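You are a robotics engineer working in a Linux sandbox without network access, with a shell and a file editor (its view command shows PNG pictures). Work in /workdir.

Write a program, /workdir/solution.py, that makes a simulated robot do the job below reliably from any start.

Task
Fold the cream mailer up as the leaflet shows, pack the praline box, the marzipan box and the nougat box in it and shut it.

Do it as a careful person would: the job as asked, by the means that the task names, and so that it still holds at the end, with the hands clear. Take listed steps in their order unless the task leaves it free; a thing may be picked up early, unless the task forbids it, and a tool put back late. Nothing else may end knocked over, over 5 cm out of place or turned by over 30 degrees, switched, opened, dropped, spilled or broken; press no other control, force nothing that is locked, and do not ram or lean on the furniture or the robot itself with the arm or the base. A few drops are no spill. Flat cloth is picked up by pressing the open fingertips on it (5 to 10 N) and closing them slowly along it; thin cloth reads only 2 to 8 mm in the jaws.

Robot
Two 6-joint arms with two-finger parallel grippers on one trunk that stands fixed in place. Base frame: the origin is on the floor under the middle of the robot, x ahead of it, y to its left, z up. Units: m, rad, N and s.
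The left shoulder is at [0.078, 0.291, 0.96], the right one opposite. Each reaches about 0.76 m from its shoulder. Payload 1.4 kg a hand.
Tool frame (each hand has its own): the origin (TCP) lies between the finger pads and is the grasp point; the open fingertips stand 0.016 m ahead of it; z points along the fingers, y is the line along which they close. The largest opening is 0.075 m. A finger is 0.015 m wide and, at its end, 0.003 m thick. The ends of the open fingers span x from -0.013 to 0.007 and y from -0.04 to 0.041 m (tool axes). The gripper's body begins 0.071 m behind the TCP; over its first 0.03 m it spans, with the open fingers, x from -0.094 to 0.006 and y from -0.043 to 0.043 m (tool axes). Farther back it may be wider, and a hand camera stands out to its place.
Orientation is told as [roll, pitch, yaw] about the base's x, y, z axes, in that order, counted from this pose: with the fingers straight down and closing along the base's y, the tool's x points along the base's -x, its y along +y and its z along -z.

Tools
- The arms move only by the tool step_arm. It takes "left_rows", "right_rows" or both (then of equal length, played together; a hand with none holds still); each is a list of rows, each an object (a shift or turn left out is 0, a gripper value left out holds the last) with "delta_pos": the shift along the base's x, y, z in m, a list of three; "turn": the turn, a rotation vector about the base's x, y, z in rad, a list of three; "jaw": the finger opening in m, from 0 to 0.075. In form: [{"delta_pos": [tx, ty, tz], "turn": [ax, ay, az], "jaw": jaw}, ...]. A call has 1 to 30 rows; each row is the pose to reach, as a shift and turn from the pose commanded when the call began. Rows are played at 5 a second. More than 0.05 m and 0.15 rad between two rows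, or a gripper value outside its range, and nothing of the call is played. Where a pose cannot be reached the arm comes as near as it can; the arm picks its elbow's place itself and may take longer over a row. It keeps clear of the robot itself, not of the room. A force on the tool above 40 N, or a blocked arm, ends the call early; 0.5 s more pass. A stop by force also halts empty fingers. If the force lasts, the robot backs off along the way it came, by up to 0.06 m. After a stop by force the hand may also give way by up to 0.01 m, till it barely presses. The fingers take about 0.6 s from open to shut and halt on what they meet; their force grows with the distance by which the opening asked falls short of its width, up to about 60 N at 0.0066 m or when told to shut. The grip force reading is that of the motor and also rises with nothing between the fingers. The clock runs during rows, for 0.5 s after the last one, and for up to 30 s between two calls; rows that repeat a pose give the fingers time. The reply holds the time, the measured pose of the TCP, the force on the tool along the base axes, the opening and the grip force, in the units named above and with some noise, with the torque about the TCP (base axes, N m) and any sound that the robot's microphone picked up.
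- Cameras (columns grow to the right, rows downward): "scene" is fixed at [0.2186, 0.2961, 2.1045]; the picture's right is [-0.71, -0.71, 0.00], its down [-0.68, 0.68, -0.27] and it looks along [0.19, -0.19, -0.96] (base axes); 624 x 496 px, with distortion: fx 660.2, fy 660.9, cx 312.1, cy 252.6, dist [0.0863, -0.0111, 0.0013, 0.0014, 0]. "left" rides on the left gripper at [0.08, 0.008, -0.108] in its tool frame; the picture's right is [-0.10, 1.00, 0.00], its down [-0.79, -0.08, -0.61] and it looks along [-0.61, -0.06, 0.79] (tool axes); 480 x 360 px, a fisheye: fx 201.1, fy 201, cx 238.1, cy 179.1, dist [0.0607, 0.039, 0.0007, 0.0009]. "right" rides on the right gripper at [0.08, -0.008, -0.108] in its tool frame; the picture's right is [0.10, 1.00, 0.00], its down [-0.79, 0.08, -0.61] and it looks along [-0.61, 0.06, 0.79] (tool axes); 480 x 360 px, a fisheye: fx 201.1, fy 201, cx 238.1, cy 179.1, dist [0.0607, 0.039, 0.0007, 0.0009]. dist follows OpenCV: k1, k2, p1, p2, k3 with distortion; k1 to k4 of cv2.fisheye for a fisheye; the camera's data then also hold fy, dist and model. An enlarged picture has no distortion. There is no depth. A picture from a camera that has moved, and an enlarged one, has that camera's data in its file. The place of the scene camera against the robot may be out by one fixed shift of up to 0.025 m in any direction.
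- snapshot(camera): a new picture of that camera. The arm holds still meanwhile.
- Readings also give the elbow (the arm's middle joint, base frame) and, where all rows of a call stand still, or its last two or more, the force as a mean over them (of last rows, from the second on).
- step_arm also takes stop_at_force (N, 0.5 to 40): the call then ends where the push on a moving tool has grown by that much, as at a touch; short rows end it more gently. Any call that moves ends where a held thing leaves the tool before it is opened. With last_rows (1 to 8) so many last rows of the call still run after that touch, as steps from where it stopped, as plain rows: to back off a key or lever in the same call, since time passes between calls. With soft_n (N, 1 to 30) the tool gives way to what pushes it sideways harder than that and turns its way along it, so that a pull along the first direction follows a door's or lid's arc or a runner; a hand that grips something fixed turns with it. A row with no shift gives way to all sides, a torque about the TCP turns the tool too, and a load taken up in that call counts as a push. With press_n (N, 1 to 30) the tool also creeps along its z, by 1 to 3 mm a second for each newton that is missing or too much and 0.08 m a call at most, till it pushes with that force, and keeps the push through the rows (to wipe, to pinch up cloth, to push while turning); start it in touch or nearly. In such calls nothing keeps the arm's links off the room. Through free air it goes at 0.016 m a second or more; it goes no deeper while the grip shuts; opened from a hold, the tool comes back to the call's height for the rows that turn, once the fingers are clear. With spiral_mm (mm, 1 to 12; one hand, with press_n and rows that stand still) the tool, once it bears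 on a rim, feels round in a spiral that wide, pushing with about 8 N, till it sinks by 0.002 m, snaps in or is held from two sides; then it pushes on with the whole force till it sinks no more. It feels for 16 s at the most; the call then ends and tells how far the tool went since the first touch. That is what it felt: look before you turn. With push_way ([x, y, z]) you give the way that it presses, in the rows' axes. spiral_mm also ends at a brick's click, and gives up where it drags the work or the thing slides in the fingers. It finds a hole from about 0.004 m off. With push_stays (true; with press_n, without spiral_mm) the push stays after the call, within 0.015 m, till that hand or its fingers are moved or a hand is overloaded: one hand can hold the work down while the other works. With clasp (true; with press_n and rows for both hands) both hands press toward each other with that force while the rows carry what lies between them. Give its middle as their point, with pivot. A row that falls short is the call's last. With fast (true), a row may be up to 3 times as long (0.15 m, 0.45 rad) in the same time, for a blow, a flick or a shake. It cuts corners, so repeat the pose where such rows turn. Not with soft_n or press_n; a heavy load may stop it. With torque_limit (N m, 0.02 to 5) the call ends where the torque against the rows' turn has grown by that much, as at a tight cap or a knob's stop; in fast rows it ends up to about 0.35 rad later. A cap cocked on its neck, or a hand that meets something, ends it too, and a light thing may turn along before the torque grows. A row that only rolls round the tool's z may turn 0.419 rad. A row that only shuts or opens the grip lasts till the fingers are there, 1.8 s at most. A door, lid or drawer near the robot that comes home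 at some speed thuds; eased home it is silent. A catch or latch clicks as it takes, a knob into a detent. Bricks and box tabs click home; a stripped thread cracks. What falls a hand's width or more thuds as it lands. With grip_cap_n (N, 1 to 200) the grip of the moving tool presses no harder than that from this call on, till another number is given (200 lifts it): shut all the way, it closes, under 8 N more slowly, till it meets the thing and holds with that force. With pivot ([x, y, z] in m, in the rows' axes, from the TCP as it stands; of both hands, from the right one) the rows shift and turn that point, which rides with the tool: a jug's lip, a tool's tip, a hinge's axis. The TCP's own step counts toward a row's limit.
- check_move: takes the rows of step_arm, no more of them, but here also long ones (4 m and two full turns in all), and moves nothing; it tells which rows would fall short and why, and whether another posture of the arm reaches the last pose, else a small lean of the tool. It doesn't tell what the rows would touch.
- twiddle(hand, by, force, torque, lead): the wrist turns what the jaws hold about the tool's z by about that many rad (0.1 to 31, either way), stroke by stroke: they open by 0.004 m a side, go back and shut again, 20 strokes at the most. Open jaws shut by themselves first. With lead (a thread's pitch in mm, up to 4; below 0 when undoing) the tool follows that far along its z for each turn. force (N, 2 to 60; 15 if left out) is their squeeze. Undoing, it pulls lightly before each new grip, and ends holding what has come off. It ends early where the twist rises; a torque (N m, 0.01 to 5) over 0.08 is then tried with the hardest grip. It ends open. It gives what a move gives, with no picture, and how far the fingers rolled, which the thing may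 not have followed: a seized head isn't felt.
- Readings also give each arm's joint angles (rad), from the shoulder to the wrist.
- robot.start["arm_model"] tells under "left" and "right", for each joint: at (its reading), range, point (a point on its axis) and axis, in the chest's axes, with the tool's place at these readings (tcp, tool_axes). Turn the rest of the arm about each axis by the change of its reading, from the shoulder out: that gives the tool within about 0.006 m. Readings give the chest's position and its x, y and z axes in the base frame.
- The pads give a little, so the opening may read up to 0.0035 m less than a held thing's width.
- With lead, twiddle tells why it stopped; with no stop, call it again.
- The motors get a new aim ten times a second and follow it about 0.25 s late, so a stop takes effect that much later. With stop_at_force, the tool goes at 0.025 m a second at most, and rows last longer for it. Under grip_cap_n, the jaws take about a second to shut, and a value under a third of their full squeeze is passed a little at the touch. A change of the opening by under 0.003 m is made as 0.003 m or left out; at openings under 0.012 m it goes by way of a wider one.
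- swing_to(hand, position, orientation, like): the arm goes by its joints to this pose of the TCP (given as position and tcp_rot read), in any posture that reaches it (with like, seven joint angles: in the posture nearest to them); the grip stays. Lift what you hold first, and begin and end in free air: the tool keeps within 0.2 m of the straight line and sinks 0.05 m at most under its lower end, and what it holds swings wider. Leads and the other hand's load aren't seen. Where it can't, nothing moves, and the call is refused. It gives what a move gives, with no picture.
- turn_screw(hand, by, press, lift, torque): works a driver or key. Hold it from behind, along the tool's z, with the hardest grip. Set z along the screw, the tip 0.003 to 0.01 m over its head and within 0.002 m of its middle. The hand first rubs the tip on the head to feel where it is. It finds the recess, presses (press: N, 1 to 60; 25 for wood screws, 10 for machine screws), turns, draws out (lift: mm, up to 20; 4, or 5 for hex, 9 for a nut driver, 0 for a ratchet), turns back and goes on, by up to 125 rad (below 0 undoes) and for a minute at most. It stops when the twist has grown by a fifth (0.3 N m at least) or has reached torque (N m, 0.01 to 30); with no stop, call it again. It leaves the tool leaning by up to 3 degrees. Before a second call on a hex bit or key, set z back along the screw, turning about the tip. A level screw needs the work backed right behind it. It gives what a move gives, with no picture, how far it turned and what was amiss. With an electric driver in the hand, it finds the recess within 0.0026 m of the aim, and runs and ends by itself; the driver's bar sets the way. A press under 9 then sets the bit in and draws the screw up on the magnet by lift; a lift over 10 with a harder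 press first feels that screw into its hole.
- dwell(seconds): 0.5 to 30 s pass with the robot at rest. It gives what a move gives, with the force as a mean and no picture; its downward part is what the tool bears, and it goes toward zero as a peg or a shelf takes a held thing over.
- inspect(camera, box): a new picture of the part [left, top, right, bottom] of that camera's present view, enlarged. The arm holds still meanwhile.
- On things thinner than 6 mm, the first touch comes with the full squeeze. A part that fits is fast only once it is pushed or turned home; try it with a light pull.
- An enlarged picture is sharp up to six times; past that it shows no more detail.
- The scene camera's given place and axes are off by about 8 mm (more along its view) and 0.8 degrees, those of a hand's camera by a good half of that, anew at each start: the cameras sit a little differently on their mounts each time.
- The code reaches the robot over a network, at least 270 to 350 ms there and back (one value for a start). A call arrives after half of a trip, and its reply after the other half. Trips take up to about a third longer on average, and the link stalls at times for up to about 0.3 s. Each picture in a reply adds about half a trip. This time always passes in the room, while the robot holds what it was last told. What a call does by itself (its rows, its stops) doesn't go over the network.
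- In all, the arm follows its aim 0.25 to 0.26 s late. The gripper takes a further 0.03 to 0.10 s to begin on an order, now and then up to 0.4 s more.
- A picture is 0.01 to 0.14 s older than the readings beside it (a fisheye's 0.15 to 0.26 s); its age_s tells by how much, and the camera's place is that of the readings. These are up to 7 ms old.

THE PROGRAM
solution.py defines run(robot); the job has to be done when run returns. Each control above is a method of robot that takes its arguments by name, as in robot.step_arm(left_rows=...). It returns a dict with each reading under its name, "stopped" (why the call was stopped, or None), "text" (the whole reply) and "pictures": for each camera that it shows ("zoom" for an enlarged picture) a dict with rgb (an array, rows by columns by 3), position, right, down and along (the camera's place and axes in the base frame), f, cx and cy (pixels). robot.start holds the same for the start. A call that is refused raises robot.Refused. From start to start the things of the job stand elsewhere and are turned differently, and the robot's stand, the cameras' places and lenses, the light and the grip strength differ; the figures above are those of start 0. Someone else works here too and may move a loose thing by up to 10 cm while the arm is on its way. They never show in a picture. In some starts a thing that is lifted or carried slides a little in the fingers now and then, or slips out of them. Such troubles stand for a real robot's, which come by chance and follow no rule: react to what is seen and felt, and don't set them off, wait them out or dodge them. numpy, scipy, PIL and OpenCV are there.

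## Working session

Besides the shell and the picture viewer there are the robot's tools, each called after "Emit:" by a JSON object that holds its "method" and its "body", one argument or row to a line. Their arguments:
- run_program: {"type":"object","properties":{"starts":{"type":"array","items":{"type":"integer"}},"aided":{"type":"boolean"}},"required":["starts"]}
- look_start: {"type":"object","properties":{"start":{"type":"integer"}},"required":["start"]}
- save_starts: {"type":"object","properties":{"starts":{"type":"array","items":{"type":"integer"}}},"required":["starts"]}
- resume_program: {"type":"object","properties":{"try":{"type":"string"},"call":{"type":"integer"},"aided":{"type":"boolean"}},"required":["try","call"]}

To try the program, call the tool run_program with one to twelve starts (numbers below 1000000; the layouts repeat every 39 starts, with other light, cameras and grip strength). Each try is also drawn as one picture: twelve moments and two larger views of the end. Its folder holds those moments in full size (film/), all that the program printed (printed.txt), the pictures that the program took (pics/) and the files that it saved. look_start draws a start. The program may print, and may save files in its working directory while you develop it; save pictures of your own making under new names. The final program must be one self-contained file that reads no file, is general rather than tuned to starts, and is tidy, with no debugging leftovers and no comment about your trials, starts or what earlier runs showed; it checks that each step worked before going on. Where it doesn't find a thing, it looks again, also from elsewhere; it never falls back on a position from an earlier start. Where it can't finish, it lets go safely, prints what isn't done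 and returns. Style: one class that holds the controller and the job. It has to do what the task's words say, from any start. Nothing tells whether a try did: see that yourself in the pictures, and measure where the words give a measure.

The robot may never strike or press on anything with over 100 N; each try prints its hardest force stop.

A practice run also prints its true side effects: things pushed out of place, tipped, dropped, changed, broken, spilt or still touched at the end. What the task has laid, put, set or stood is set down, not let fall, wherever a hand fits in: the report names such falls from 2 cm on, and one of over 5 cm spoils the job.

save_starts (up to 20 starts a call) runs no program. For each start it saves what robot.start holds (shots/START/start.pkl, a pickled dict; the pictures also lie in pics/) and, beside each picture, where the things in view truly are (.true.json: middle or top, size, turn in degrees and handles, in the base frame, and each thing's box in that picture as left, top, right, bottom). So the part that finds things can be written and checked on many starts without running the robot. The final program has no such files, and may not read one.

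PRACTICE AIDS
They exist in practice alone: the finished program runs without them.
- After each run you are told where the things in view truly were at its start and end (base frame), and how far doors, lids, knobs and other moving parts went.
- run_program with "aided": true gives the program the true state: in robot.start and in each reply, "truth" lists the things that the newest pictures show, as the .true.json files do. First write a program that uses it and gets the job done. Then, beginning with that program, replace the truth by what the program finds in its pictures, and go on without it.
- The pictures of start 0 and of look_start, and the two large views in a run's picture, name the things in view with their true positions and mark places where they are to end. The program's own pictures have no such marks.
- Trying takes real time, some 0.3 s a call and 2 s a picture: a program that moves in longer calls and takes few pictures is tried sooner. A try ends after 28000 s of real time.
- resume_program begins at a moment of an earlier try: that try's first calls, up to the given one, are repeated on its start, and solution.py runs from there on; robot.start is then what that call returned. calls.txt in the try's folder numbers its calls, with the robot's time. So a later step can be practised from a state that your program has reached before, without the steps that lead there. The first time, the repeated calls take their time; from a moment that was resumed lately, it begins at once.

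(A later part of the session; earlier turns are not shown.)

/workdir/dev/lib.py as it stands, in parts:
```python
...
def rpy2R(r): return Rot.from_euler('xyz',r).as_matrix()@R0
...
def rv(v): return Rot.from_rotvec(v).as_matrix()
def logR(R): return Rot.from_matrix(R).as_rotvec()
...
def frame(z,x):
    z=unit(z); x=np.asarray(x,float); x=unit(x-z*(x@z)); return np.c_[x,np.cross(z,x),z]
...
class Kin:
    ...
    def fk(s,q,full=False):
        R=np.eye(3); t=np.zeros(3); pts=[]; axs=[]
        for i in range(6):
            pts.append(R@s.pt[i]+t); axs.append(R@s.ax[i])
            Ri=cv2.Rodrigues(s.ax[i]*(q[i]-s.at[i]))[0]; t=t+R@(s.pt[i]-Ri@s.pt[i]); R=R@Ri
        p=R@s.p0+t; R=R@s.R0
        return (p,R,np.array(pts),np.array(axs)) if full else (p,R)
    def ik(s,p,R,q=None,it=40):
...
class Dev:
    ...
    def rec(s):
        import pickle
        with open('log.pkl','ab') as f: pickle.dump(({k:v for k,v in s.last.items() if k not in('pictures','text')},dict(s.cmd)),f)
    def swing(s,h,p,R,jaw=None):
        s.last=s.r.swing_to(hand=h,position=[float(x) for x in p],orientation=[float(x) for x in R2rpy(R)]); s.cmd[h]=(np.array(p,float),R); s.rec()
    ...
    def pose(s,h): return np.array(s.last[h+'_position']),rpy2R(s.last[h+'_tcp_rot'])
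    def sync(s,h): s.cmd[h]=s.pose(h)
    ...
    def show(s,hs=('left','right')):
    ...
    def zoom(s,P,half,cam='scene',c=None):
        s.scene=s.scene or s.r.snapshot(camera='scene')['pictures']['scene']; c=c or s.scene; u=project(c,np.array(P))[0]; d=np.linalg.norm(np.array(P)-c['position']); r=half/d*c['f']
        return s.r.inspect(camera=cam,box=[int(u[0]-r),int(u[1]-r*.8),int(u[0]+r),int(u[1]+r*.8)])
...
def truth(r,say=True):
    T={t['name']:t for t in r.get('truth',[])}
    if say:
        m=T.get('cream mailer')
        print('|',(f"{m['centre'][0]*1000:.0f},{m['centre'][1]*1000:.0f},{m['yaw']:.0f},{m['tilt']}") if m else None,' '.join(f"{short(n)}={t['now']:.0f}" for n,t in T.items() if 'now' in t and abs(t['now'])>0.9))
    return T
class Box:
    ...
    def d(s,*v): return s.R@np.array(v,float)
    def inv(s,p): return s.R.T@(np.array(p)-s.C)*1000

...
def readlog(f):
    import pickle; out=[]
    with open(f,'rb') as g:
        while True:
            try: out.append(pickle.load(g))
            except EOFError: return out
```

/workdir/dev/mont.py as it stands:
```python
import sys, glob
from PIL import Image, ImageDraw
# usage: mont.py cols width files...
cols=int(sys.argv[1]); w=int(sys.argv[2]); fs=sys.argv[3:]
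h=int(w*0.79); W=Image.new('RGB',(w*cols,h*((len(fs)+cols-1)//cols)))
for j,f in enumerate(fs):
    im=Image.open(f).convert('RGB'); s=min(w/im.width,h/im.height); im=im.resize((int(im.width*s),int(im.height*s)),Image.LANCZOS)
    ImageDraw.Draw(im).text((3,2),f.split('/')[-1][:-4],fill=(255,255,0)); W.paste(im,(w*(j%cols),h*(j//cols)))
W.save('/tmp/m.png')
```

Emit:
{"method": "run_program", "body": {
  "starts": [4],
  "aided": true
}}

```text
start 4: the program ran to its end; ended at 75 s after 28 calls; force stops 0; side effects: parcel is still touched; picture: runs/011_start4/film.png
truly, at the start (base frame, m): cream mailer middle [0.373, 0.062, 0.721], turned -87.0 degrees; praline box middle [0.372, -0.365, 0.739], turned 49.0 degrees; cream mailer inside top [0.377, 0.062, 0.723], turned -87.0 degrees; marzipan box middle [0.424, -0.307, 0.738], turned 49.0 degrees; nougat box middle [0.475, -0.248, 0.738], turned 49.0 degrees; cream mailer front wall middle [0.288, 0.057, 0.721], turned to 0.0 degrees (shut 90.0, open 0.0); cream mailer right front ear middle [0.295, -0.052, 0.721], turned to -0.0 degrees (shut 90.0, open 0.0); treats board middle [0.424, -0.307, 0.725], turned 49.0 degrees; cream mailer right outer wall middle [0.38, -0.058, 0.721], turned to -0.0 degrees (shut 90.0, open 0.0); cream mailer left front ear middle [0.283, 0.166, 0.721], turned to -0.0 degrees (shut 90.0, open 0.0); cream mailer right inner wall middle [0.384, -0.127, 0.721], turned to 0.0 degrees (shut 90.0, open 0.0); cream mailer right wall top middle [0.382, -0.093, 0.721], turned to 0.0 degrees (shut 90.0, open 0.0); cream mailer left outer wall middle [0.366, 0.182, 0.721], turned to -0.0 degrees (shut 90.0, open 0.0); cream mailer back wall middle [0.459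, 0.067, 0.721], turned to -0.0 degrees (shut 90.0, open 0.0); cream mailer right back ear middle [0.463, -0.042, 0.721], turned to 0.0 degrees (shut 90.0, open 0.0); cream mailer left wall top middle [0.364, 0.216, 0.721], turned to 0.0 degrees (shut 90.0, open 0.0)
truly, at the end (base frame, m): cream mailer middle [0.372, 0.064, 0.721], turned -90.0 degrees; praline box middle [0.372, -0.365, 0.739], turned 49.0 degrees; cream mailer inside top [0.376, 0.064, 0.723], turned -90.0 degrees; marzipan box middle [0.424, -0.307, 0.738], turned 49.0 degrees; nougat box middle [0.475, -0.248, 0.738], turned 49.0 degrees; cream mailer right front ear middle [0.288, -0.045, 0.722], turned to 0.6 degrees (shut 90.0, open 0.0); cream mailer left outer wall middle [0.373, 0.184, 0.722], turned to 0.0 degrees (shut 90.0, open 0.0); cream mailer right outer wall middle [0.372, -0.056, 0.721], turned to 0.0 degrees (shut 90.0, open 0.0); cream mailer back wall middle [0.458, 0.063, 0.721], turned to 0.0 degrees (shut 90.0, open 0.0); cream mailer right wall top middle [0.372, -0.091, 0.721], turned to -0.0 degrees (shut 90.0, open 0.0); cream mailer front wall middle [0.287, 0.064, 0.721], turned to 0.0 degrees (shut 90.0, open 0.0); cream mailer left back ear middle [0.457, 0.172, 0.722], turned to 0.0 degrees (shut 90.0, open 0.0); cream mailer right inner wall middle [0.372, -0.125, 0.721], turned to -0.0 degrees (shut 90.0, open 0.0); cream mailer left front ear middle [0.288, 0.173, 0.722], turned to 0.0 degrees (shut 90.0, open 0.0); cream mailer left wall top middle [0.373, 0.219, 0.722], turned to -0.0 degrees (shut 90.0, open 0.0); cream mailer left inner wall middle [0.373, 0.253, 0.722], turned to -0.0 degrees (shut 90.0, open 0.0)
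truly, parts that move: cream mailer front wall turns from 90 (shut) to 0 (open) degrees: 0 at the start, 0 to 0 on the way, 0 at the end; cream mailer right front ear turns from 90 (shut) to 0 (open) degrees: -0 at the start, -0 to 15.4 on the way, 0.6 at the end; cream mailer right outer wall turns from 90 (shut) to 0 (open) degrees: -0 at the start, -0 to -0 on the way, 0 at the end; cream mailer left front ear turns from 90 (shut) to 0 (open) degrees: -0 at the start, -0 to -0 on the way, 0 at the end; cream mailer right inner wall turns from 90 (shut) to 0 (open) degrees: 0 at the start, 0 to 0 on the way, -0 at the end; cream mailer right wall top turns from 90 (shut) to 0 (open) degrees: 0 at the start, 0 to 0 on the way, -0 at the end; cream mailer left outer wall turns from 90 (shut) to 0 (open) degrees: -0 at the start, -0 to -0 on the way, 0 at the end; cream mailer back wall turns from 90 (shut) to 0 (open) degrees: -0 at the start, -0 to -0 on the way, 0 at the end
6s l p=-27,2,3 e=3,2,23 F=-5,-3,13 w=0  6s r p=125,-83,4 e=-1,2,6 F=0,-2,4 w=40  | 373,62,-87,0 
9s r p=109,-84,3 e=26,0,2 F=7,-1,5 w=41  | 373,62,-87,0 
12s r p=105,-89,6 e=23,-4,-13 F=5,1,-2 w=40  | 372,63,-89,0 RFE=3
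14s r p=104,-90,13 e=25,-5,-12 F=4,0,-1 w=40  | 372,63,-89,0 RFE=11
16s r p=101,-91,18 e=25,-6,-14 F=3,1,-3 w=40  | 372,64,-90,0 RFE=15
17s r p=80,-91,27 e=9,-6,-9 F=1,-0,-1 w=40  | 372,64,-90,0 
21s r p=116,-87,39 e=1,-2,-5 F=-0,-1,0 w=40  | 372,64,-90,0 
24s r p=123,-82,5 e=-2,2,5 F=-0,0,1 w=40  | 372,64,-90,0 
26s r p=105,-83,5 e=4,1,1 F=3,-3,1 w=40  | 372,64,-90,0 
28s r p=80,-88,27 e=4,-3,-7 F=1,-0,-1 w=70  | 372,64,-90,0 
29s r p=105,-88,24 e=1,-3,-4 F=-2,1,-1 w=70  | 372,64,-90,0 
31s r p=60,-85,36 e=0,0,2 F=3,-2,1 w=70  | 372,64,-90,0 
33s r p=103,-87,25 e=-1,-2,-3 F=-2,3,-2 w=70  | 372,64,-90,0 
35s r p=50,-84,37 e=-1,1,3 F=3,-2,2 w=70  | 372,64,-90,0 
37s r p=105,-88,25 e=1,-3,-3 F=-2,2,-1 w=70  | 372,64,-90,0 
40s r p=41,-84,38 e=0,1,4 F=3,-2,0 w=70  | 372,64,-90,0 
42s r p=105,-86,24 e=1,-1,-4 F=-3,2,-1 w=70  | 372,64,-90,0 
45s r p=31,-84,37 e=1,1,3 F=4,-4,1 w=70  | 372,64,-90,0 
47s r p=105,-88,23 e=1,-3,-5 F=-2,3,-3 w=70  | 372,64,-90,0 
50s r p=20,-85,37 e=-0,-0,3 F=1,-2,-0 w=70  | 372,64,-90,0 
53s r p=105,-87,25 e=2,-2,-3 F=-1,0,-0 w=70  | 372,64,-90,0 
74s r p=106,-87,25 e=2,-2,-3 F=-2,1,-2 w=70  | 372,64,-90,0
```

```bash
cd /workdir
cat > /tmp/a.py <<'E'
import sys; sys.path.insert(0,'/workdir/dev')
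from lib import *
import pickle
M=pickle.load(open('shots/4/start.pkl','rb'))['arm_model']
for h in ('right','left'):
  X=[];Y=[]
  K=Kin(M[h])
  for run in ('009','010','011'):
    for r,c in readlog(f'runs/{run}_start4/log.pkl'):
        q=np.array(r[h+'_joint angles'])[[0,1,3,4,5,6]]
        qm,_=K.ik(np.array(r[h+'_position']),rpy2R(r[h+'_tcp_rot']),q)
        qc,_=K.ik(*c[h],q)
        p,R,pts,axs=K.fk(qm,True); J=np.r_[np.cross(axs,p-pts).T,axs.T]
        X.append(qm-qc); Y.append(J.T@np.r_[r[h+'_ft_force'],r[h+'_wrist_torque']])
  X=np.array(X);Y=np.array(Y)
  for j in range(6):
    a=np.polyfit(X[:,j],Y[:,j],1); print(h,j,a,np.std(Y[:,j]-np.polyval(a,X[:,j])).round(3),X[:,j].min().round(3),X[:,j].max().round(3))
E
python3 /tmp/a.py
```

```text
right 0 [40.9138 -0.0334] 0.247 -0.024 0.007
right 1 [9.2424 0.1296] 0.466 -0.02 0.025
right 2 [81.3067  0.0065] 0.526 -0.014 0.024
right 3 [-3.9688  0.2322] 0.63 -0.016 0.057
right 4 [11.3194 -0.0079] 0.102 -0.008 0.068
right 5 [10.1853 -0.0113] 0.071 -0.033 0.012
left 0 [91.5938 -0.0556] 0.221 -0.01 0.003
left 1 [64.5234 -0.0655] 0.324 -0.056 0.0
left 2 [32.3703  0.17  ] 0.262 -0.021 -0.0
left 3 [16.3869 -0.0676] 0.155 0.0 0.072
left 4 [10.0561 -0.2009] 0.122 -0.03 0.009
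left 5 [0.2718 0.0252] 0.036 -0.001 0.006
```

```bash
cd /workdir
cat > dev/ctl.py <<'E'
from lib import *
import pickle
KP=np.array([80,80,80,12,10,10.]); LAG=np.array([5,11,6,7,9,8])*1e-3
TIP=np.array([0,0,0.016])
class W:
    """waypoint: point `at` of the tool at p with axes R, jaw, force f that the tool exerts there"""
    def __init__(s,p=None,R=None,jaw=None,f=(0,0,0),at=TIP,n=None):
        s.p=None if p is None else np.array(p,float); s.R=R; s.jaw=jaw; s.f=np.array(f,float); s.at=np.array(at,float); s.n=n
class Ctl(Dev):
    def __init__(s,robot,B=None):
        super().__init__(robot,B); s.des={h:s.pose(h) for h in s.cmd}; s.frc={h:np.zeros(3) for h in s.cmd}; s.at={h:TIP for h in s.cmd}
        s.jaw={h:s.last[h+'_width'] for h in s.cmd}
    def save(s,name='state.pkl'): pickle.dump((s.cmd,s.des,s.frc,s.at,s.jaw,s.scene),open(name,'wb'))
    def load(s,name): s.cmd,s.des,s.frc,s.at,s.jaw,s.scene=pickle.load(open(name,'rb'))
    def home(s,h,w):
        p=w.p-w.R@w.at; s.swing(h,p,w.R); s.des[h]=(p,w.R); s.frc[h]=np.zeros(3)
    def here(s,h,at=TIP):
        p,R=s.pose(h); return p+R@np.array(at)
    def path(s,h,way,step,turn):
        p,R=s.des[h]; f=s.frc[h]; jaw=s.jaw[h]; out=[]
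        for w in way:
            R1=R if w.R is None else w.R; a0=p+R@w.at; a1=a0 if w.p is None else w.p; v=logR(R1@R.T); j1=jaw if w.jaw is None else w.jaw
            n=w.n or max(1,int(np.ceil(max(np.linalg.norm(a1-a0)/step,np.linalg.norm(v)/turn,np.linalg.norm(w.f-f)/3)-1e-6)))
            for k in range(1,n+1):
                t=k/n; Rk=rv(v*t)@R; out.append((a0+(a1-a0)*t-Rk@w.at,Rk,jaw+(j1-jaw)*t,f+(w.f-f)*t,w.at))
            p,R,jaw,f=out[-1][:4]
        return out
    def move(s,left=None,right=None,step=0.025,turn=0.09,say=True,settle=True,**kw):
        P={h:s.path(h,w,step,turn) for h,w in(('left',left),('right',right)) if w is not None}
        n=max(len(v) for v in P.values())+(1 if settle else 0); C={}
        for h,v in P.items():
            v+=[v[-1]]*(n-len(v)); K=s.K[h]; q,_=K.ik(*s.des[h],s.q(h)); C[h]=[]; warned=False
            for p,R,jaw,f,at in v:
                q1,e=K.ik(p,R,q)
                if e>1e-3 and not warned: print('UNREACHABLE',h,p,q1,e); warned=True
                pp,RR,pts,axs=K.fk(q1,True); tau=np.cross(axs,pp+RR@at-pts)@f
                qc=np.clip(q1+tau/KP+LAG*np.clip((q1-q)/0.0015,-1,1),K.rng[:,0]+.01,K.rng[:,1]-.01)
                C[h].append(K.fk(qc)+(jaw,)); q=q1
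            s.des[h]=(p,R); s.frc[h]=f; s.at[h]=at; s.jaw[h]=jaw
        for a in range(0,n,30):
            args={}
            for h,v in C.items():
                p0,Q0=s.cmd[h]
                args[h+'_rows']=[{'delta_pos':(p-p0).tolist(),'turn':logR(Q@Q0.T).tolist(),'jaw':float(np.clip(j,0,0.075))} for p,Q,j in v[a:a+30]]
                s.cmd[h]=v[a:a+30][-1][:2]
            s.last=s.r.step_arm(**args,**kw); s.rec()
            if s.last['stopped']:
                for h in P: s.sync(h); s.des[h]=s.pose(h); s.frc[h]=np.zeros(3)
                break
        if say:
            L=s.last; g=lambda v:','.join(f'{x:.0f}' for x in v); B=s.B
            for h in P:
                p,R=s.pose(h); at=s.at[h]; a=p+R@at; pd,Rd=s.des[h]
                print(f"{L['clock']:.0f}s {h[0]} p={g(B.inv(a))} e={g(B.R.T@(a-pd-Rd@at)*1000)} r={np.degrees(np.linalg.norm(logR(R@Rd.T))):.0f} F={g(B.R.T@L[h+'_ft_force'])} w={L[h+'_width']*1000:.0f}",L['stopped'] or '',end=' ')
            ex=[l for l in L['text'].split('\n') if not l.startswith(('left_','right_','left joints','right joints','clock','chest'))]
            if ex: print(ex,end='')
            truth(L)
        return s.last
E
cat > solution.py <<'E'
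import sys, os, time
sys.path.insert(0,'/workdir/dev')
from ctl import *
def run(robot):
    B=Box(0.373,0.062,-86.7); d=Ctl(robot,B); S=np.radians
    RL=frame(B.d(np.sin(S(20)),0,-np.cos(S(20))),B.d(0,-1,0))
    def RR(t): return frame(B.d(-np.sin(S(t)),0,-np.cos(S(t))),B.d(0,-1,0))
    def F(u,z,t=10,w=0.04,f=(0,0,0)): return W(B(u,-80,z),RR(t),w,B.d(*f),(0,-w/2,0.016))
    d.home('right',F(146,60)); d.home('left',W(B(-30,-80,100),RL))
    d.move(left=[W(B(-30,-80,20),RL,0)],right=[F(146,20)])
    d.move(left=[W(B(-30,-80,3),f=(0,0,-15))],right=[F(146,0,f=(0,0,-2))],step=0.005)
    def look():
        d.zoom(B(130,-110,20),0.09)
    def arc(a,N=8,T=1.5,L=52):
        c,s=np.cos(S(a)),np.sin(S(a)); return F(85+L*c,1.5+L*s,f=(-N*c-T*s,0,-N*s+T*c))
    d.move(right=[F(137,0,f=(-8,0,-1))],step=0.003)
    for a in (10,20,30,40,50):
        d.move(right=[arc(a-5),arc(a)],step=0.002)
    look()
    d.move(right=[F(145,40)],step=0.005); look()
    d.move(right=[F(146,0,f=(0,0,-1))],step=0.005)
    d.move(right=[F(122,2)],step=0.005)
    for u in (110,95,85,75,65,55):
        d.move(right=[F(u,25,10,0.07)],step=0.008)
        d.move(right=[F(135,15,10,0.07)],step=0.01)
    d.last=robot.dwell(seconds=20); d.show(['right']); look()
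E
```

```text
(no output)
```

Emit:
{"method": "run_program", "body": {
  "starts": [4],
  "aided": true
}}

```text
start 4: the program ran to its end; ended at 80 s after 29 calls; force stops 0; side effects: parcel front is still touched; picture: runs/012_start4/film.png
truly, at the start (base frame, m): cream mailer middle [0.373, 0.062, 0.721], turned -87.0 degrees; praline box middle [0.372, -0.365, 0.739], turned 49.0 degrees; cream mailer inside top [0.377, 0.062, 0.723], turned -87.0 degrees; marzipan box middle [0.424, -0.307, 0.738], turned 49.0 degrees; nougat box middle [0.475, -0.248, 0.738], turned 49.0 degrees; cream mailer front wall middle [0.288, 0.057, 0.721], turned to 0.0 degrees (shut 90.0, open 0.0); cream mailer right front ear middle [0.295, -0.052, 0.721], turned to -0.0 degrees (shut 90.0, open 0.0); treats board middle [0.424, -0.307, 0.725], turned 49.0 degrees; cream mailer right outer wall middle [0.38, -0.058, 0.721], turned to -0.0 degrees (shut 90.0, open 0.0); cream mailer left front ear middle [0.283, 0.166, 0.721], turned to -0.0 degrees (shut 90.0, open 0.0); cream mailer right inner wall middle [0.384, -0.127, 0.721], turned to 0.0 degrees (shut 90.0, open 0.0); cream mailer right wall top middle [0.382, -0.093, 0.721], turned to 0.0 degrees (shut 90.0, open 0.0); cream mailer left outer wall middle [0.366, 0.182, 0.721], turned to -0.0 degrees (shut 90.0, open 0.0); cream mailer back wall middle [0.459, 0.067, 0.721], turned to -0.0 degrees (shut 90.0, open 0.0); cream mailer right back ear middle [0.463, -0.042, 0.721], turned to 0.0 degrees (shut 90.0, open 0.0); cream mailer left wall top middle [0.364, 0.216, 0.721], turned to 0.0 degrees (shut 90.0, open 0.0)
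truly, at the end (base frame, m): cream mailer middle [0.373, 0.062, 0.722], turned -87.0 degrees; praline box middle [0.372, -0.365, 0.739], turned 49.0 degrees; cream mailer inside top [0.377, 0.062, 0.723], turned -87.0 degrees; marzipan box middle [0.424, -0.307, 0.738], turned 49.0 degrees; nougat box middle [0.475, -0.248, 0.738], turned 49.0 degrees; cream mailer right front ear middle [0.295, -0.04, 0.742], turned to 58.0 degrees (shut 90.0, open 0.0); cream mailer front wall middle [0.288, 0.057, 0.721], turned to -0.0 degrees (shut 90.0, open 0.0); cream mailer left front ear middle [0.283, 0.166, 0.722], turned to 0.0 degrees (shut 90.0, open 0.0); cream mailer right outer wall middle [0.38, -0.058, 0.722], turned to -0.0 degrees (shut 90.0, open 0.0); cream mailer right wall top middle [0.382, -0.093, 0.722], turned to -0.0 degrees (shut 90.0, open 0.0); cream mailer left outer wall middle [0.366, 0.182, 0.722], turned to 0.0 degrees (shut 90.0, open 0.0); cream mailer right inner wall middle [0.384, -0.127, 0.722], turned to -0.0 degrees (shut 90.0, open 0.0); cream mailer left wall top middle [0.364, 0.216, 0.722], turned to -0.0 degrees (shut 90.0, open 0.0); cream mailer left inner wall middle [0.362, 0.251, 0.722], turned to -0.0 degrees (shut 90.0, open 0.0); cream mailer right back ear middle [0.463, -0.042, 0.722], turned to -0.0 degrees (shut 90.0, open 0.0); cream mailer back wall middle [0.459, 0.067, 0.722], turned to -0.0 degrees (shut 90.0, open 0.0)
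truly, parts that move: cream mailer front wall turns from 90 (shut) to 0 (open) degrees: 0 at the start, 0 to 0 on the way, -0 at the end; cream mailer right front ear turns from 90 (shut) to 0 (open) degrees: -0 at the start, -0 to 77.2 on the way, 58 at the end; cream mailer right outer wall turns from 90 (shut) to 0 (open) degrees: -0 at the start, -0 to -0 on the way, -0 at the end; cream mailer left front ear turns from 90 (shut) to 0 (open) degrees: -0 at the start, -0 to -0 on the way, 0 at the end; cream mailer right inner wall turns from 90 (shut) to 0 (open) degrees: 0 at the start, 0 to 0 on the way, -0 at the end; cream mailer right wall top turns from 90 (shut) to 0 (open) degrees: 0 at the start, 0 to 0 on the way, -0 at the end; cream mailer left outer wall turns from 90 (shut) to 0 (open) degrees: -0 at the start, -0 to -0 on the way, 0 at the end; cream mailer back wall turns from 90 (shut) to 0 (open) degrees: -0 at the start, -0 to -0 on the way, -0 at the end
5s l p=-28,-78,21 e=2,2,1 r=0 F=0,1,0 w=0  5s r p=146,-80,21 e=0,0,1 r=0 F=-0,1,-0 w=40  | 373,62,-87,0 
7s l p=-40,-87,2 e=-10,-7,-1 r=3 F=-2,-3,18 w=0  7s r p=147,-82,1 e=1,-2,1 r=0 F=-0,-1,3 w=40  | 373,62,-87,0 
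8s r p=129,-80,2 e=-8,-0,2 r=2 F=7,-2,0 w=40  | 373,62,-87,0 
11s r p=128,-80,10 e=-8,-0,-1 r=2 F=5,1,0 w=40  | 373,62,-87,0 RFE=9
13s r p=127,-80,18 e=-7,-0,-2 r=2 F=5,0,-0 w=40  | 373,62,-87,0 RFE=18
15s r p=123,-80,26 e=-7,-0,-1 r=2 F=7,-0,1 w=40  | 373,62,-87,0 RFE=29
18s r p=120,-80,32 e=-5,-0,-3 r=1 F=5,-0,2 w=40  | 373,62,-87,0 RFE=37
20s r p=115,-81,37 e=-3,-1,-4 r=1 F=4,3,2 w=40  | 373,62,-87,0 RFE=45
23s r p=141,-80,38 e=-4,0,-2 r=0 F=-1,2,-2 w=40  | 373,62,-87,0 RFE=20
26s r p=145,-82,1 e=-1,-2,1 r=0 F=-0,-1,3 w=40  | 373,62,-87,0 RFE=10
28s r p=128,-81,2 e=6,-1,-0 r=1 F=1,0,-0 w=40  | 373,62,-87,0 RFE=16
31s r p=123,-81,22 e=13,-1,-3 r=3 F=2,1,-0 w=70  | 373,62,-87,0 RFE=31
32s r p=135,-80,14 e=0,-0,-1 r=0 F=-1,1,0 w=70  | 373,62,-87,0 RFE=22
34s r p=123,-82,26 e=28,-2,1 r=5 F=5,1,2 w=70  | 373,62,-87,0 RFE=32
37s r p=136,-80,14 e=1,-0,-1 r=0 F=-1,1,-0 w=70  | 373,62,-87,0 RFE=22
39s r p=121,-80,26 e=36,-0,1 r=7 F=6,1,3 w=70  | 373,62,-87,0 RFE=33
42s r p=137,-82,13 e=2,-2,-2 r=1 F=-1,1,-0 w=70  | 373,62,-87,0 RFE=21
44s r p=120,-83,27 e=45,-3,2 r=9 F=10,-1,5 w=71  | 373,62,-87,0 RFE=36
47s r p=137,-81,13 e=2,-1,-2 r=0 F=-1,1,-1 w=70  | 373,62,-87,0 RFE=21
50s r p=119,-81,29 e=54,-1,4 r=11 F=10,-1,5 w=71  | 373,62,-87,0 RFE=37
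52s r p=137,-81,13 e=2,-1,-2 r=1 F=-1,1,0 w=70  | 373,62,-87,0 RFE=20
56s r p=91,-84,30 e=36,-4,5 r=7 F=2,-1,2 w=70  | 373,62,-87,0 RFE=77
58s r p=135,-82,12 e=-0,-2,-3 r=0 F=-1,1,0 w=70  | 373,62,-87,0 RFE=58
79s r p=100,-82,18 e=-0,-2,-3 F=-1,1,-1 w=70  | 373,62,-87,0 RFE=58
```

```bash
cd /workdir
cat > solution.py <<'E'
import sys, os, time
sys.path.insert(0,'/workdir/dev')
from ctl import *
def run(robot):
    T=truth(robot.start); m=T['cream mailer']
    B=Box(*m['centre'][:2],m['yaw']); d=Ctl(robot,B); S=np.radians
    rng=np.random.default_rng(1)
    park={'left':W([0.25,0.42,1.0],rpy2R([0,0,0])),'right':W([0.25,-0.35,1.0],rpy2R([0,0,0]))}
    for h in park: d.home(h,park[h])
    for h,sg in (('left',1),('right',-1)):
        K=d.K[h]; n=0
        while n<22:
            p=B(rng.uniform(-150,150),rng.uniform(-90,60),rng.uniform(60,130))
            R=Rot.from_euler('xyz',[rng.uniform(-.4,.4),rng.uniform(-.55,.1),0]).as_matrix()
            R=R@rpy2R([0,0,rng.uniform(-1.3,1.3)])
            q,e=K.ik(p-R@TIP,R,d.q(h))
            if e>1e-4 or (q<K.rng[:,0]+.15).any() or (q>K.rng[:,1]-.15).any() or q[2]<0.6 or (p+R@[0.085,0,-.13])[0]<0.2: continue
            d.move(**{h:[W(p,R,0.075 if n%3 else 0.0),W(n=2)]},step=0.035,turn=0.11,say=False)
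            pp,RR=d.pose(h)
            if np.linalg.norm(pp+RR@TIP-p)>0.008: print('short',d.last['text'][-400:]); d.home(h,W(p+[0,0,0.05],R))
            d.last=robot.snapshot(camera=h); d.rec(); n+=1
        d.home(h,park[h])
    d.last=robot.snapshot(camera='scene')
E
```

```text
(no output)
```

Emit:
{"method": "run_program", "body": {
  "starts": [4,23],
  "aided": true
}}

```text
start 4: the program crashed; ended at 8 s after 4 calls; force stops 0; side effects: none; picture: runs/013_start4/film.png
truly, at the start (base frame, m): cream mailer middle [0.373, 0.062, 0.721], turned -87.0 degrees; praline box middle [0.372, -0.365, 0.739], turned 49.0 degrees; cream mailer inside top [0.377, 0.062, 0.723], turned -87.0 degrees; marzipan box middle [0.424, -0.307, 0.738], turned 49.0 degrees; nougat box middle [0.475, -0.248, 0.738], turned 49.0 degrees; cream mailer front wall middle [0.288, 0.057, 0.721], turned to 0.0 degrees (shut 90.0, open 0.0); cream mailer right front ear middle [0.295, -0.052, 0.721], turned to -0.0 degrees (shut 90.0, open 0.0); treats board middle [0.424, -0.307, 0.725], turned 49.0 degrees; cream mailer right outer wall middle [0.38, -0.058, 0.721], turned to -0.0 degrees (shut 90.0, open 0.0); cream mailer left front ear middle [0.283, 0.166, 0.721], turned to -0.0 degrees (shut 90.0, open 0.0); cream mailer right inner wall middle [0.384, -0.127, 0.721], turned to 0.0 degrees (shut 90.0, open 0.0); cream mailer right wall top middle [0.382, -0.093, 0.721], turned to 0.0 degrees (shut 90.0, open 0.0); cream mailer left outer wall middle [0.366, 0.182, 0.721], turned to -0.0 degrees (shut 90.0, open 0.0); cream mailer back wall middle [0.459, 0.067, 0.721], turned to -0.0 degrees (shut 90.0, open 0.0); cream mailer right back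 ear middle [0.463, -0.042, 0.721], turned to 0.0 degrees (shut 90.0, open 0.0); cream mailer left wall top middle [0.364, 0.216, 0.721], turned to 0.0 degrees (shut 90.0, open 0.0)
truly, at the end (base frame, m): cream mailer middle [0.373, 0.062, 0.721], turned -87.0 degrees; praline box middle [0.372, -0.365, 0.739], turned 49.0 degrees; cream mailer inside top [0.377, 0.062, 0.723], turned -87.0 degrees; marzipan box middle [0.424, -0.307, 0.738], turned 49.0 degrees; nougat box middle [0.475, -0.248, 0.738], turned 49.0 degrees; cream mailer back wall middle [0.459, 0.067, 0.721], turned to -0.0 degrees (shut 90.0, open 0.0); cream mailer right back ear middle [0.463, -0.042, 0.721], turned to 0.0 degrees (shut 90.0, open 0.0); cream mailer left back ear middle [0.451, 0.175, 0.721], turned to 0.0 degrees (shut 90.0, open 0.0); cream mailer lid middle [0.542, 0.071, 0.721], turned to -0.0 degrees (shut 90.0, open 0.0); cream mailer right outer wall middle [0.38, -0.058, 0.721], turned to -0.0 degrees (shut 90.0, open 0.0); cream mailer left outer wall middle [0.366, 0.182, 0.721], turned to -0.0 degrees (shut 90.0, open 0.0); cream mailer front wall middle [0.288, 0.057, 0.721], turned to 0.0 degrees (shut 90.0, open 0.0); cream mailer right lid wing middle [0.548, -0.029, 0.721], turned to 0.0 degrees (shut 90.0, open 0.0); cream mailer left lid wing middle [0.537, 0.171, 0.721], turned to 0.0 degrees (shut 90.0, open 0.0); cream mailer right wall top middle [0.382, -0.093, 0.721], turned to 0.0 degrees (shut 90.0, open 0.0); cream mailer left wall top middle [0.364, 0.216, 0.721], turned to 0.0 degrees (shut 90.0, open 0.0)
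truly, parts that move: cream mailer front wall turns from 90 (shut) to 0 (open) degrees: 0 at the start, 0 to 0 on the way, 0 at the end; cream mailer right front ear turns from 90 (shut) to 0 (open) degrees: -0 at the start, -0 to -0 on the way, -0 at the end; cream mailer right outer wall turns from 90 (shut) to 0 (open) degrees: -0 at the start, -0 to -0 on the way, -0 at the end; cream mailer left front ear turns from 90 (shut) to 0 (open) degrees: -0 at the start, -0 to -0 on the way, -0 at the end; cream mailer right inner wall turns from 90 (shut) to 0 (open) degrees: 0 at the start, 0 to 0 on the way, 0 at the end; cream mailer right wall top turns from 90 (shut) to 0 (open) degrees: 0 at the start, 0 to 0 on the way, 0 at the end; cream mailer left outer wall turns from 90 (shut) to 0 (open) degrees: -0 at the start, -0 to -0 on the way, -0 at the end; cream mailer back wall turns from 90 (shut) to 0 (open) degrees: -0 at the start, -0 to -0 on the way, -0 at the end
| 373,62,-87,0 
Traceback (most recent call last):
  File "solution.py", line 16, in run
    q,e=K.ik(p-R@TIP,R,d.q(h))
                       ~~~^^^
  File "/workdir/dev/lib.py", line 62, in q
    def q(s,h): return np.array(s.last[h+'_joint angles'])[[0,1,3,4,5,6]]
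                                ~~~~~~^^^^^^^^^^^^^^^^^^^
KeyError: 'left_joint angles'

start 23: the program crashed; ended at 8 s after 4 calls; force stops 0; side effects: none; picture: runs/013_start23/film.png
truly, at the start (base frame, m): cream mailer middle [0.426, 0.114, 0.721], turned -80.0 degrees; praline box middle [0.375, -0.204, 0.739], turned -20.0 degrees; cream mailer inside top [0.43, 0.114, 0.723], turned -80.0 degrees; marzipan box middle [0.448, -0.231, 0.738], turned -20.0 degrees; nougat box middle [0.521, -0.258, 0.738], turned -20.0 degrees; cream mailer front wall middle [0.342, 0.099, 0.721], turned to 0.0 degrees (shut 90.0, open 0.0); cream mailer left front ear middle [0.325, 0.207, 0.721], turned to -0.0 degrees (shut 90.0, open 0.0); treats board middle [0.448, -0.231, 0.725], turned -20.0 degrees; cream mailer right front ear middle [0.361, -0.008, 0.721], turned to -0.0 degrees (shut 90.0, open 0.0); cream mailer left outer wall middle [0.406, 0.232, 0.721], turned to -0.0 degrees (shut 90.0, open 0.0); cream mailer right inner wall middle [0.458, -0.073, 0.721], turned to 0.0 degrees (shut 90.0, open 0.0); cream mailer right outer wall middle [0.446, -0.005, 0.721], turned to -0.0 degrees (shut 90.0, open 0.0); cream mailer left wall top middle [0.401, 0.266, 0.721], turned to 0.0 degrees (shut 90.0, open 0.0); cream mailer right wall top middle [0.452, -0.039, 0.721], turned to 0.0 degrees (shut 90.0, open 0.0); cream mailer back wall middle [0.511, 0.128, 0.721], turned to -0.0 degrees (shut 90.0, open 0.0); cream mailer left inner wall middle [0.395, 0.3, 0.721], turned to 0.0 degrees (shut 90.0, open 0.0)
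truly, at the end (base frame, m): cream mailer middle [0.426, 0.114, 0.721], turned -80.0 degrees; praline box middle [0.375, -0.204, 0.739], turned -20.0 degrees; cream mailer inside top [0.43, 0.114, 0.723], turned -80.0 degrees; marzipan box middle [0.448, -0.231, 0.738], turned -20.0 degrees; nougat box middle [0.521, -0.258, 0.738], turned -20.0 degrees; cream mailer back wall middle [0.511, 0.128, 0.721], turned to -0.0 degrees (shut 90.0, open 0.0); cream mailer right back ear middle [0.527, 0.02, 0.721], turned to 0.0 degrees (shut 90.0, open 0.0); cream mailer left back ear middle [0.491, 0.235, 0.721], turned to 0.0 degrees (shut 90.0, open 0.0); cream mailer lid middle [0.593, 0.142, 0.721], turned to -0.0 degrees (shut 90.0, open 0.0); cream mailer right outer wall middle [0.446, -0.005, 0.721], turned to -0.0 degrees (shut 90.0, open 0.0); cream mailer left outer wall middle [0.406, 0.232, 0.721], turned to -0.0 degrees (shut 90.0, open 0.0); cream mailer front wall middle [0.342, 0.099, 0.721], turned to 0.0 degrees (shut 90.0, open 0.0); cream mailer right lid wing middle [0.61, 0.043, 0.721], turned to 0.0 degrees (shut 90.0, open 0.0); cream mailer right wall top middle [0.452, -0.039, 0.721], turned to 0.0 degrees (shut 90.0, open 0.0); cream mailer left lid wing middle [0.577, 0.24, 0.721], turned to 0.0 degrees (shut 90.0, open 0.0); cream mailer left wall top middle [0.401, 0.266, 0.721], turned to 0.0 degrees (shut 90.0, open 0.0)
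truly, parts that move: cream mailer front wall turns from 90 (shut) to 0 (open) degrees: 0 at the start, 0 to 0 on the way, 0 at the end; cream mailer left front ear turns from 90 (shut) to 0 (open) degrees: -0 at the start, -0 to -0 on the way, -0 at the end; cream mailer right front ear turns from 90 (shut) to 0 (open) degrees: -0 at the start, -0 to -0 on the way, -0 at the end; cream mailer left outer wall turns from 90 (shut) to 0 (open) degrees: -0 at the start, -0 to -0 on the way, -0 at the end; cream mailer right inner wall turns from 90 (shut) to 0 (open) degrees: 0 at the start, 0 to 0 on the way, 0 at the end; cream mailer right outer wall turns from 90 (shut) to 0 (open) degrees: -0 at the start, -0 to -0 on the way, -0 at the end; cream mailer left wall top turns from 90 (shut) to 0 (open) degrees: 0 at the start, 0 to 0 on the way, 0 at the end; cream mailer right wall top turns from 90 (shut) to 0 (open) degrees: 0 at the start, 0 to 0 on the way, 0 at the end
| 426,114,-80,0 
Traceback (most recent call last):
  File "solution.py", line 16, in run
    q,e=K.ik(p-R@TIP,R,d.q(h))
                       ~~~^^^
  File "/workdir/dev/lib.py", line 62, in q
    def q(s,h): return np.array(s.last[h+'_joint angles'])[[0,1,3,4,5,6]]
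                                ~~~~~~^^^^^^^^^^^^^^^^^^^
KeyError: 'left_joint angles'
```

```bash
cd /workdir; sed -i "s/d.last=robot.snapshot(camera=h); d.rec(); n+=1/robot.snapshot(camera=h); d.last['snap']=h; d.rec(); n+=1/" solution.py
```

```text
(no output)
```

Emit:
{"method": "run_program", "body": {
  "starts": [4,23],
  "aided": true
}}

```text
start 4: the program ran to its end; ended at 175 s after 93 calls; force stops 0; side effects: none; picture: runs/014_start4/film.png
truly, at the start (base frame, m): cream mailer middle [0.373, 0.062, 0.721], turned -87.0 degrees; praline box middle [0.372, -0.365, 0.739], turned 49.0 degrees; cream mailer inside top [0.377, 0.062, 0.723], turned -87.0 degrees; marzipan box middle [0.424, -0.307, 0.738], turned 49.0 degrees; nougat box middle [0.475, -0.248, 0.738], turned 49.0 degrees; cream mailer front wall middle [0.288, 0.057, 0.721], turned to 0.0 degrees (shut 90.0, open 0.0); cream mailer right front ear middle [0.295, -0.052, 0.721], turned to -0.0 degrees (shut 90.0, open 0.0); treats board middle [0.424, -0.307, 0.725], turned 49.0 degrees; cream mailer right outer wall middle [0.38, -0.058, 0.721], turned to -0.0 degrees (shut 90.0, open 0.0); cream mailer left front ear middle [0.283, 0.166, 0.721], turned to -0.0 degrees (shut 90.0, open 0.0); cream mailer right inner wall middle [0.384, -0.127, 0.721], turned to 0.0 degrees (shut 90.0, open 0.0); cream mailer right wall top middle [0.382, -0.093, 0.721], turned to 0.0 degrees (shut 90.0, open 0.0); cream mailer left outer wall middle [0.366, 0.182, 0.721], turned to -0.0 degrees (shut 90.0, open 0.0); cream mailer back wall middle [0.459, 0.067, 0.721], turned to -0.0 degrees (shut 90.0, open 0.0); cream mailer right back ear middle [0.463, -0.042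, 0.721], turned to 0.0 degrees (shut 90.0, open 0.0); cream mailer left wall top middle [0.364, 0.216, 0.721], turned to 0.0 degrees (shut 90.0, open 0.0)
truly, at the end (base frame, m): cream mailer middle [0.373, 0.062, 0.721], turned -87.0 degrees; praline box middle [0.372, -0.365, 0.739], turned 49.0 degrees; cream mailer inside top [0.377, 0.062, 0.723], turned -87.0 degrees; marzipan box middle [0.424, -0.307, 0.738], turned 49.0 degrees; nougat box middle [0.475, -0.248, 0.738], turned 49.0 degrees; treats board middle [0.424, -0.307, 0.725], turned 49.0 degrees; cream mailer left inner wall middle [0.362, 0.251, 0.721], turned to 0.0 degrees (shut 90.0, open 0.0); cream mailer left wall top middle [0.364, 0.216, 0.721], turned to 0.0 degrees (shut 90.0, open 0.0); cream mailer left front ear middle [0.283, 0.166, 0.721], turned to -0.0 degrees (shut 90.0, open 0.0); cream mailer right inner wall middle [0.384, -0.127, 0.721], turned to 0.0 degrees (shut 90.0, open 0.0); cream mailer left outer wall middle [0.366, 0.182, 0.721], turned to -0.0 degrees (shut 90.0, open 0.0); cream mailer right wall top middle [0.382, -0.093, 0.721], turned to 0.0 degrees (shut 90.0, open 0.0); cream mailer right front ear middle [0.295, -0.052, 0.721], turned to -0.0 degrees (shut 90.0, open 0.0); cream mailer left back ear middle [0.451, 0.175, 0.721], turned to 0.0 degrees (shut 90.0, open 0.0); cream mailer right outer wall middle [0.38, -0.058, 0.721], turned to -0.0 degrees (shut 90.0, open 0.0)
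truly, parts that move: cream mailer front wall turns from 90 (shut) to 0 (open) degrees: 0 at the start, 0 to 0 on the way, 0 at the end; cream mailer right front ear turns from 90 (shut) to 0 (open) degrees: -0 at the start, -0 to -0 on the way, -0 at the end; cream mailer right outer wall turns from 90 (shut) to 0 (open) degrees: -0 at the start, -0 to -0 on the way, -0 at the end; cream mailer left front ear turns from 90 (shut) to 0 (open) degrees: -0 at the start, -0 to -0 on the way, -0 at the end; cream mailer right inner wall turns from 90 (shut) to 0 (open) degrees: 0 at the start, 0 to 0 on the way, 0 at the end; cream mailer right wall top turns from 90 (shut) to 0 (open) degrees: 0 at the start, 0 to 0 on the way, 0 at the end; cream mailer left outer wall turns from 90 (shut) to 0 (open) degrees: -0 at the start, -0 to -0 on the way, -0 at the end; cream mailer back wall turns from 90 (shut) to 0 (open) degrees: -0 at the start, -0 to -0 on the way, -0 at the end
| 373,62,-87,0

start 23: the program ran to its end; ended at 169 s after 94 calls; force stops 0; side effects: none; picture: runs/014_start23/film.png
truly, at the start (base frame, m): cream mailer middle [0.426, 0.114, 0.721], turned -80.0 degrees; praline box middle [0.375, -0.204, 0.739], turned -20.0 degrees; cream mailer inside top [0.43, 0.114, 0.723], turned -80.0 degrees; marzipan box middle [0.448, -0.231, 0.738], turned -20.0 degrees; nougat box middle [0.521, -0.258, 0.738], turned -20.0 degrees; cream mailer front wall middle [0.342, 0.099, 0.721], turned to 0.0 degrees (shut 90.0, open 0.0); cream mailer left front ear middle [0.325, 0.207, 0.721], turned to -0.0 degrees (shut 90.0, open 0.0); treats board middle [0.448, -0.231, 0.725], turned -20.0 degrees; cream mailer right front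 ear middle [0.361, -0.008, 0.721], turned to -0.0 degrees (shut 90.0, open 0.0); cream mailer left outer wall middle [0.406, 0.232, 0.721], turned to -0.0 degrees (shut 90.0, open 0.0); cream mailer right inner wall middle [0.458, -0.073, 0.721], turned to 0.0 degrees (shut 90.0, open 0.0); cream mailer right outer wall middle [0.446, -0.005, 0.721], turned to -0.0 degrees (shut 90.0, open 0.0); cream mailer left wall top middle [0.401, 0.266, 0.721], turned to 0.0 degrees (shut 90.0, open 0.0); cream mailer right wall top middle [0.452, -0.039, 0.721], turned to 0.0 degrees (shut 90.0, open 0.0); cream mailer back wall middle [0.511, 0.128, 0.721], turned to -0.0 degrees (shut 90.0, open 0.0); cream mailer left inner wall middle [0.395, 0.3, 0.721], turned to 0.0 degrees (shut 90.0, open 0.0)
truly, at the end (base frame, m): cream mailer middle [0.426, 0.114, 0.721], turned -80.0 degrees; praline box middle [0.375, -0.204, 0.739], turned -20.0 degrees; cream mailer inside top [0.43, 0.114, 0.723], turned -80.0 degrees; marzipan box middle [0.448, -0.231, 0.738], turned -20.0 degrees; nougat box middle [0.521, -0.258, 0.738], turned -20.0 degrees; cream mailer left inner wall middle [0.395, 0.3, 0.721], turned to 0.0 degrees (shut 90.0, open 0.0); cream mailer left wall top middle [0.401, 0.266, 0.721], turned to 0.0 degrees (shut 90.0, open 0.0); cream mailer left front ear middle [0.325, 0.207, 0.721], turned to -0.0 degrees (shut 90.0, open 0.0); treats board middle [0.448, -0.231, 0.725], turned -20.0 degrees; cream mailer left outer wall middle [0.406, 0.232, 0.721], turned to -0.0 degrees (shut 90.0, open 0.0); cream mailer left back ear middle [0.491, 0.235, 0.721], turned to 0.0 degrees (shut 90.0, open 0.0); cream mailer front wall middle [0.342, 0.099, 0.721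], turned to 0.0 degrees (shut 90.0, open 0.0)
truly, parts that move: cream mailer front wall turns from 90 (shut) to 0 (open) degrees: 0 at the start, 0 to 0 on the way, 0 at the end; cream mailer left front ear turns from 90 (shut) to 0 (open) degrees: -0 at the start, -0 to -0 on the way, -0 at the end; cream mailer right front ear turns from 90 (shut) to 0 (open) degrees: -0 at the start, -0 to -0 on the way, -0 at the end; cream mailer left outer wall turns from 90 (shut) to 0 (open) degrees: -0 at the start, -0 to -0 on the way, -0 at the end; cream mailer right inner wall turns from 90 (shut) to 0 (open) degrees: 0 at the start, 0 to 0 on the way, 0 at the end; cream mailer right outer wall turns from 90 (shut) to 0 (open) degrees: -0 at the start, -0 to -0 on the way, -0 at the end; cream mailer left wall top turns from 90 (shut) to 0 (open) degrees: 0 at the start, 0 to 0 on the way, 0 at the end; cream mailer right wall top turns from 90 (shut) to 0 (open) degrees: 0 at the start, 0 to 0 on the way, 0 at the end
| 426,114,-80,0 
short 6]
right_mean force: [-1.9, -1.77, -0.98]
right_wrist_torque: [0.07, 0.01, -0.02]
right_width: 0.075
right_grip_force: 0.0
right_joint angles: [0.721, 1.073, 0.0, 0.864, 1.061, 1.737, -0.248]
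right_elbow: [0.2489, -0.134, 1.086]
right joints allow a turn about the tool's z of: [2.269, -1.745]
chest position: [-0.0001, -0.0001, 0.9599]
chest axes: [[1.0, 0.0, 0.0], [0.0, 1.0, 0.0], [0.0, 0.0, 1.0]]
```

```bash
cd /workdir; python3 dev/mont.py 3 520 $(ls runs/014_start4/pics/*left.png | sed -n '2,4p') $(ls runs/014_start23/pics/*right.png | sed -n '2,4p')
```

```text
(no output)
```

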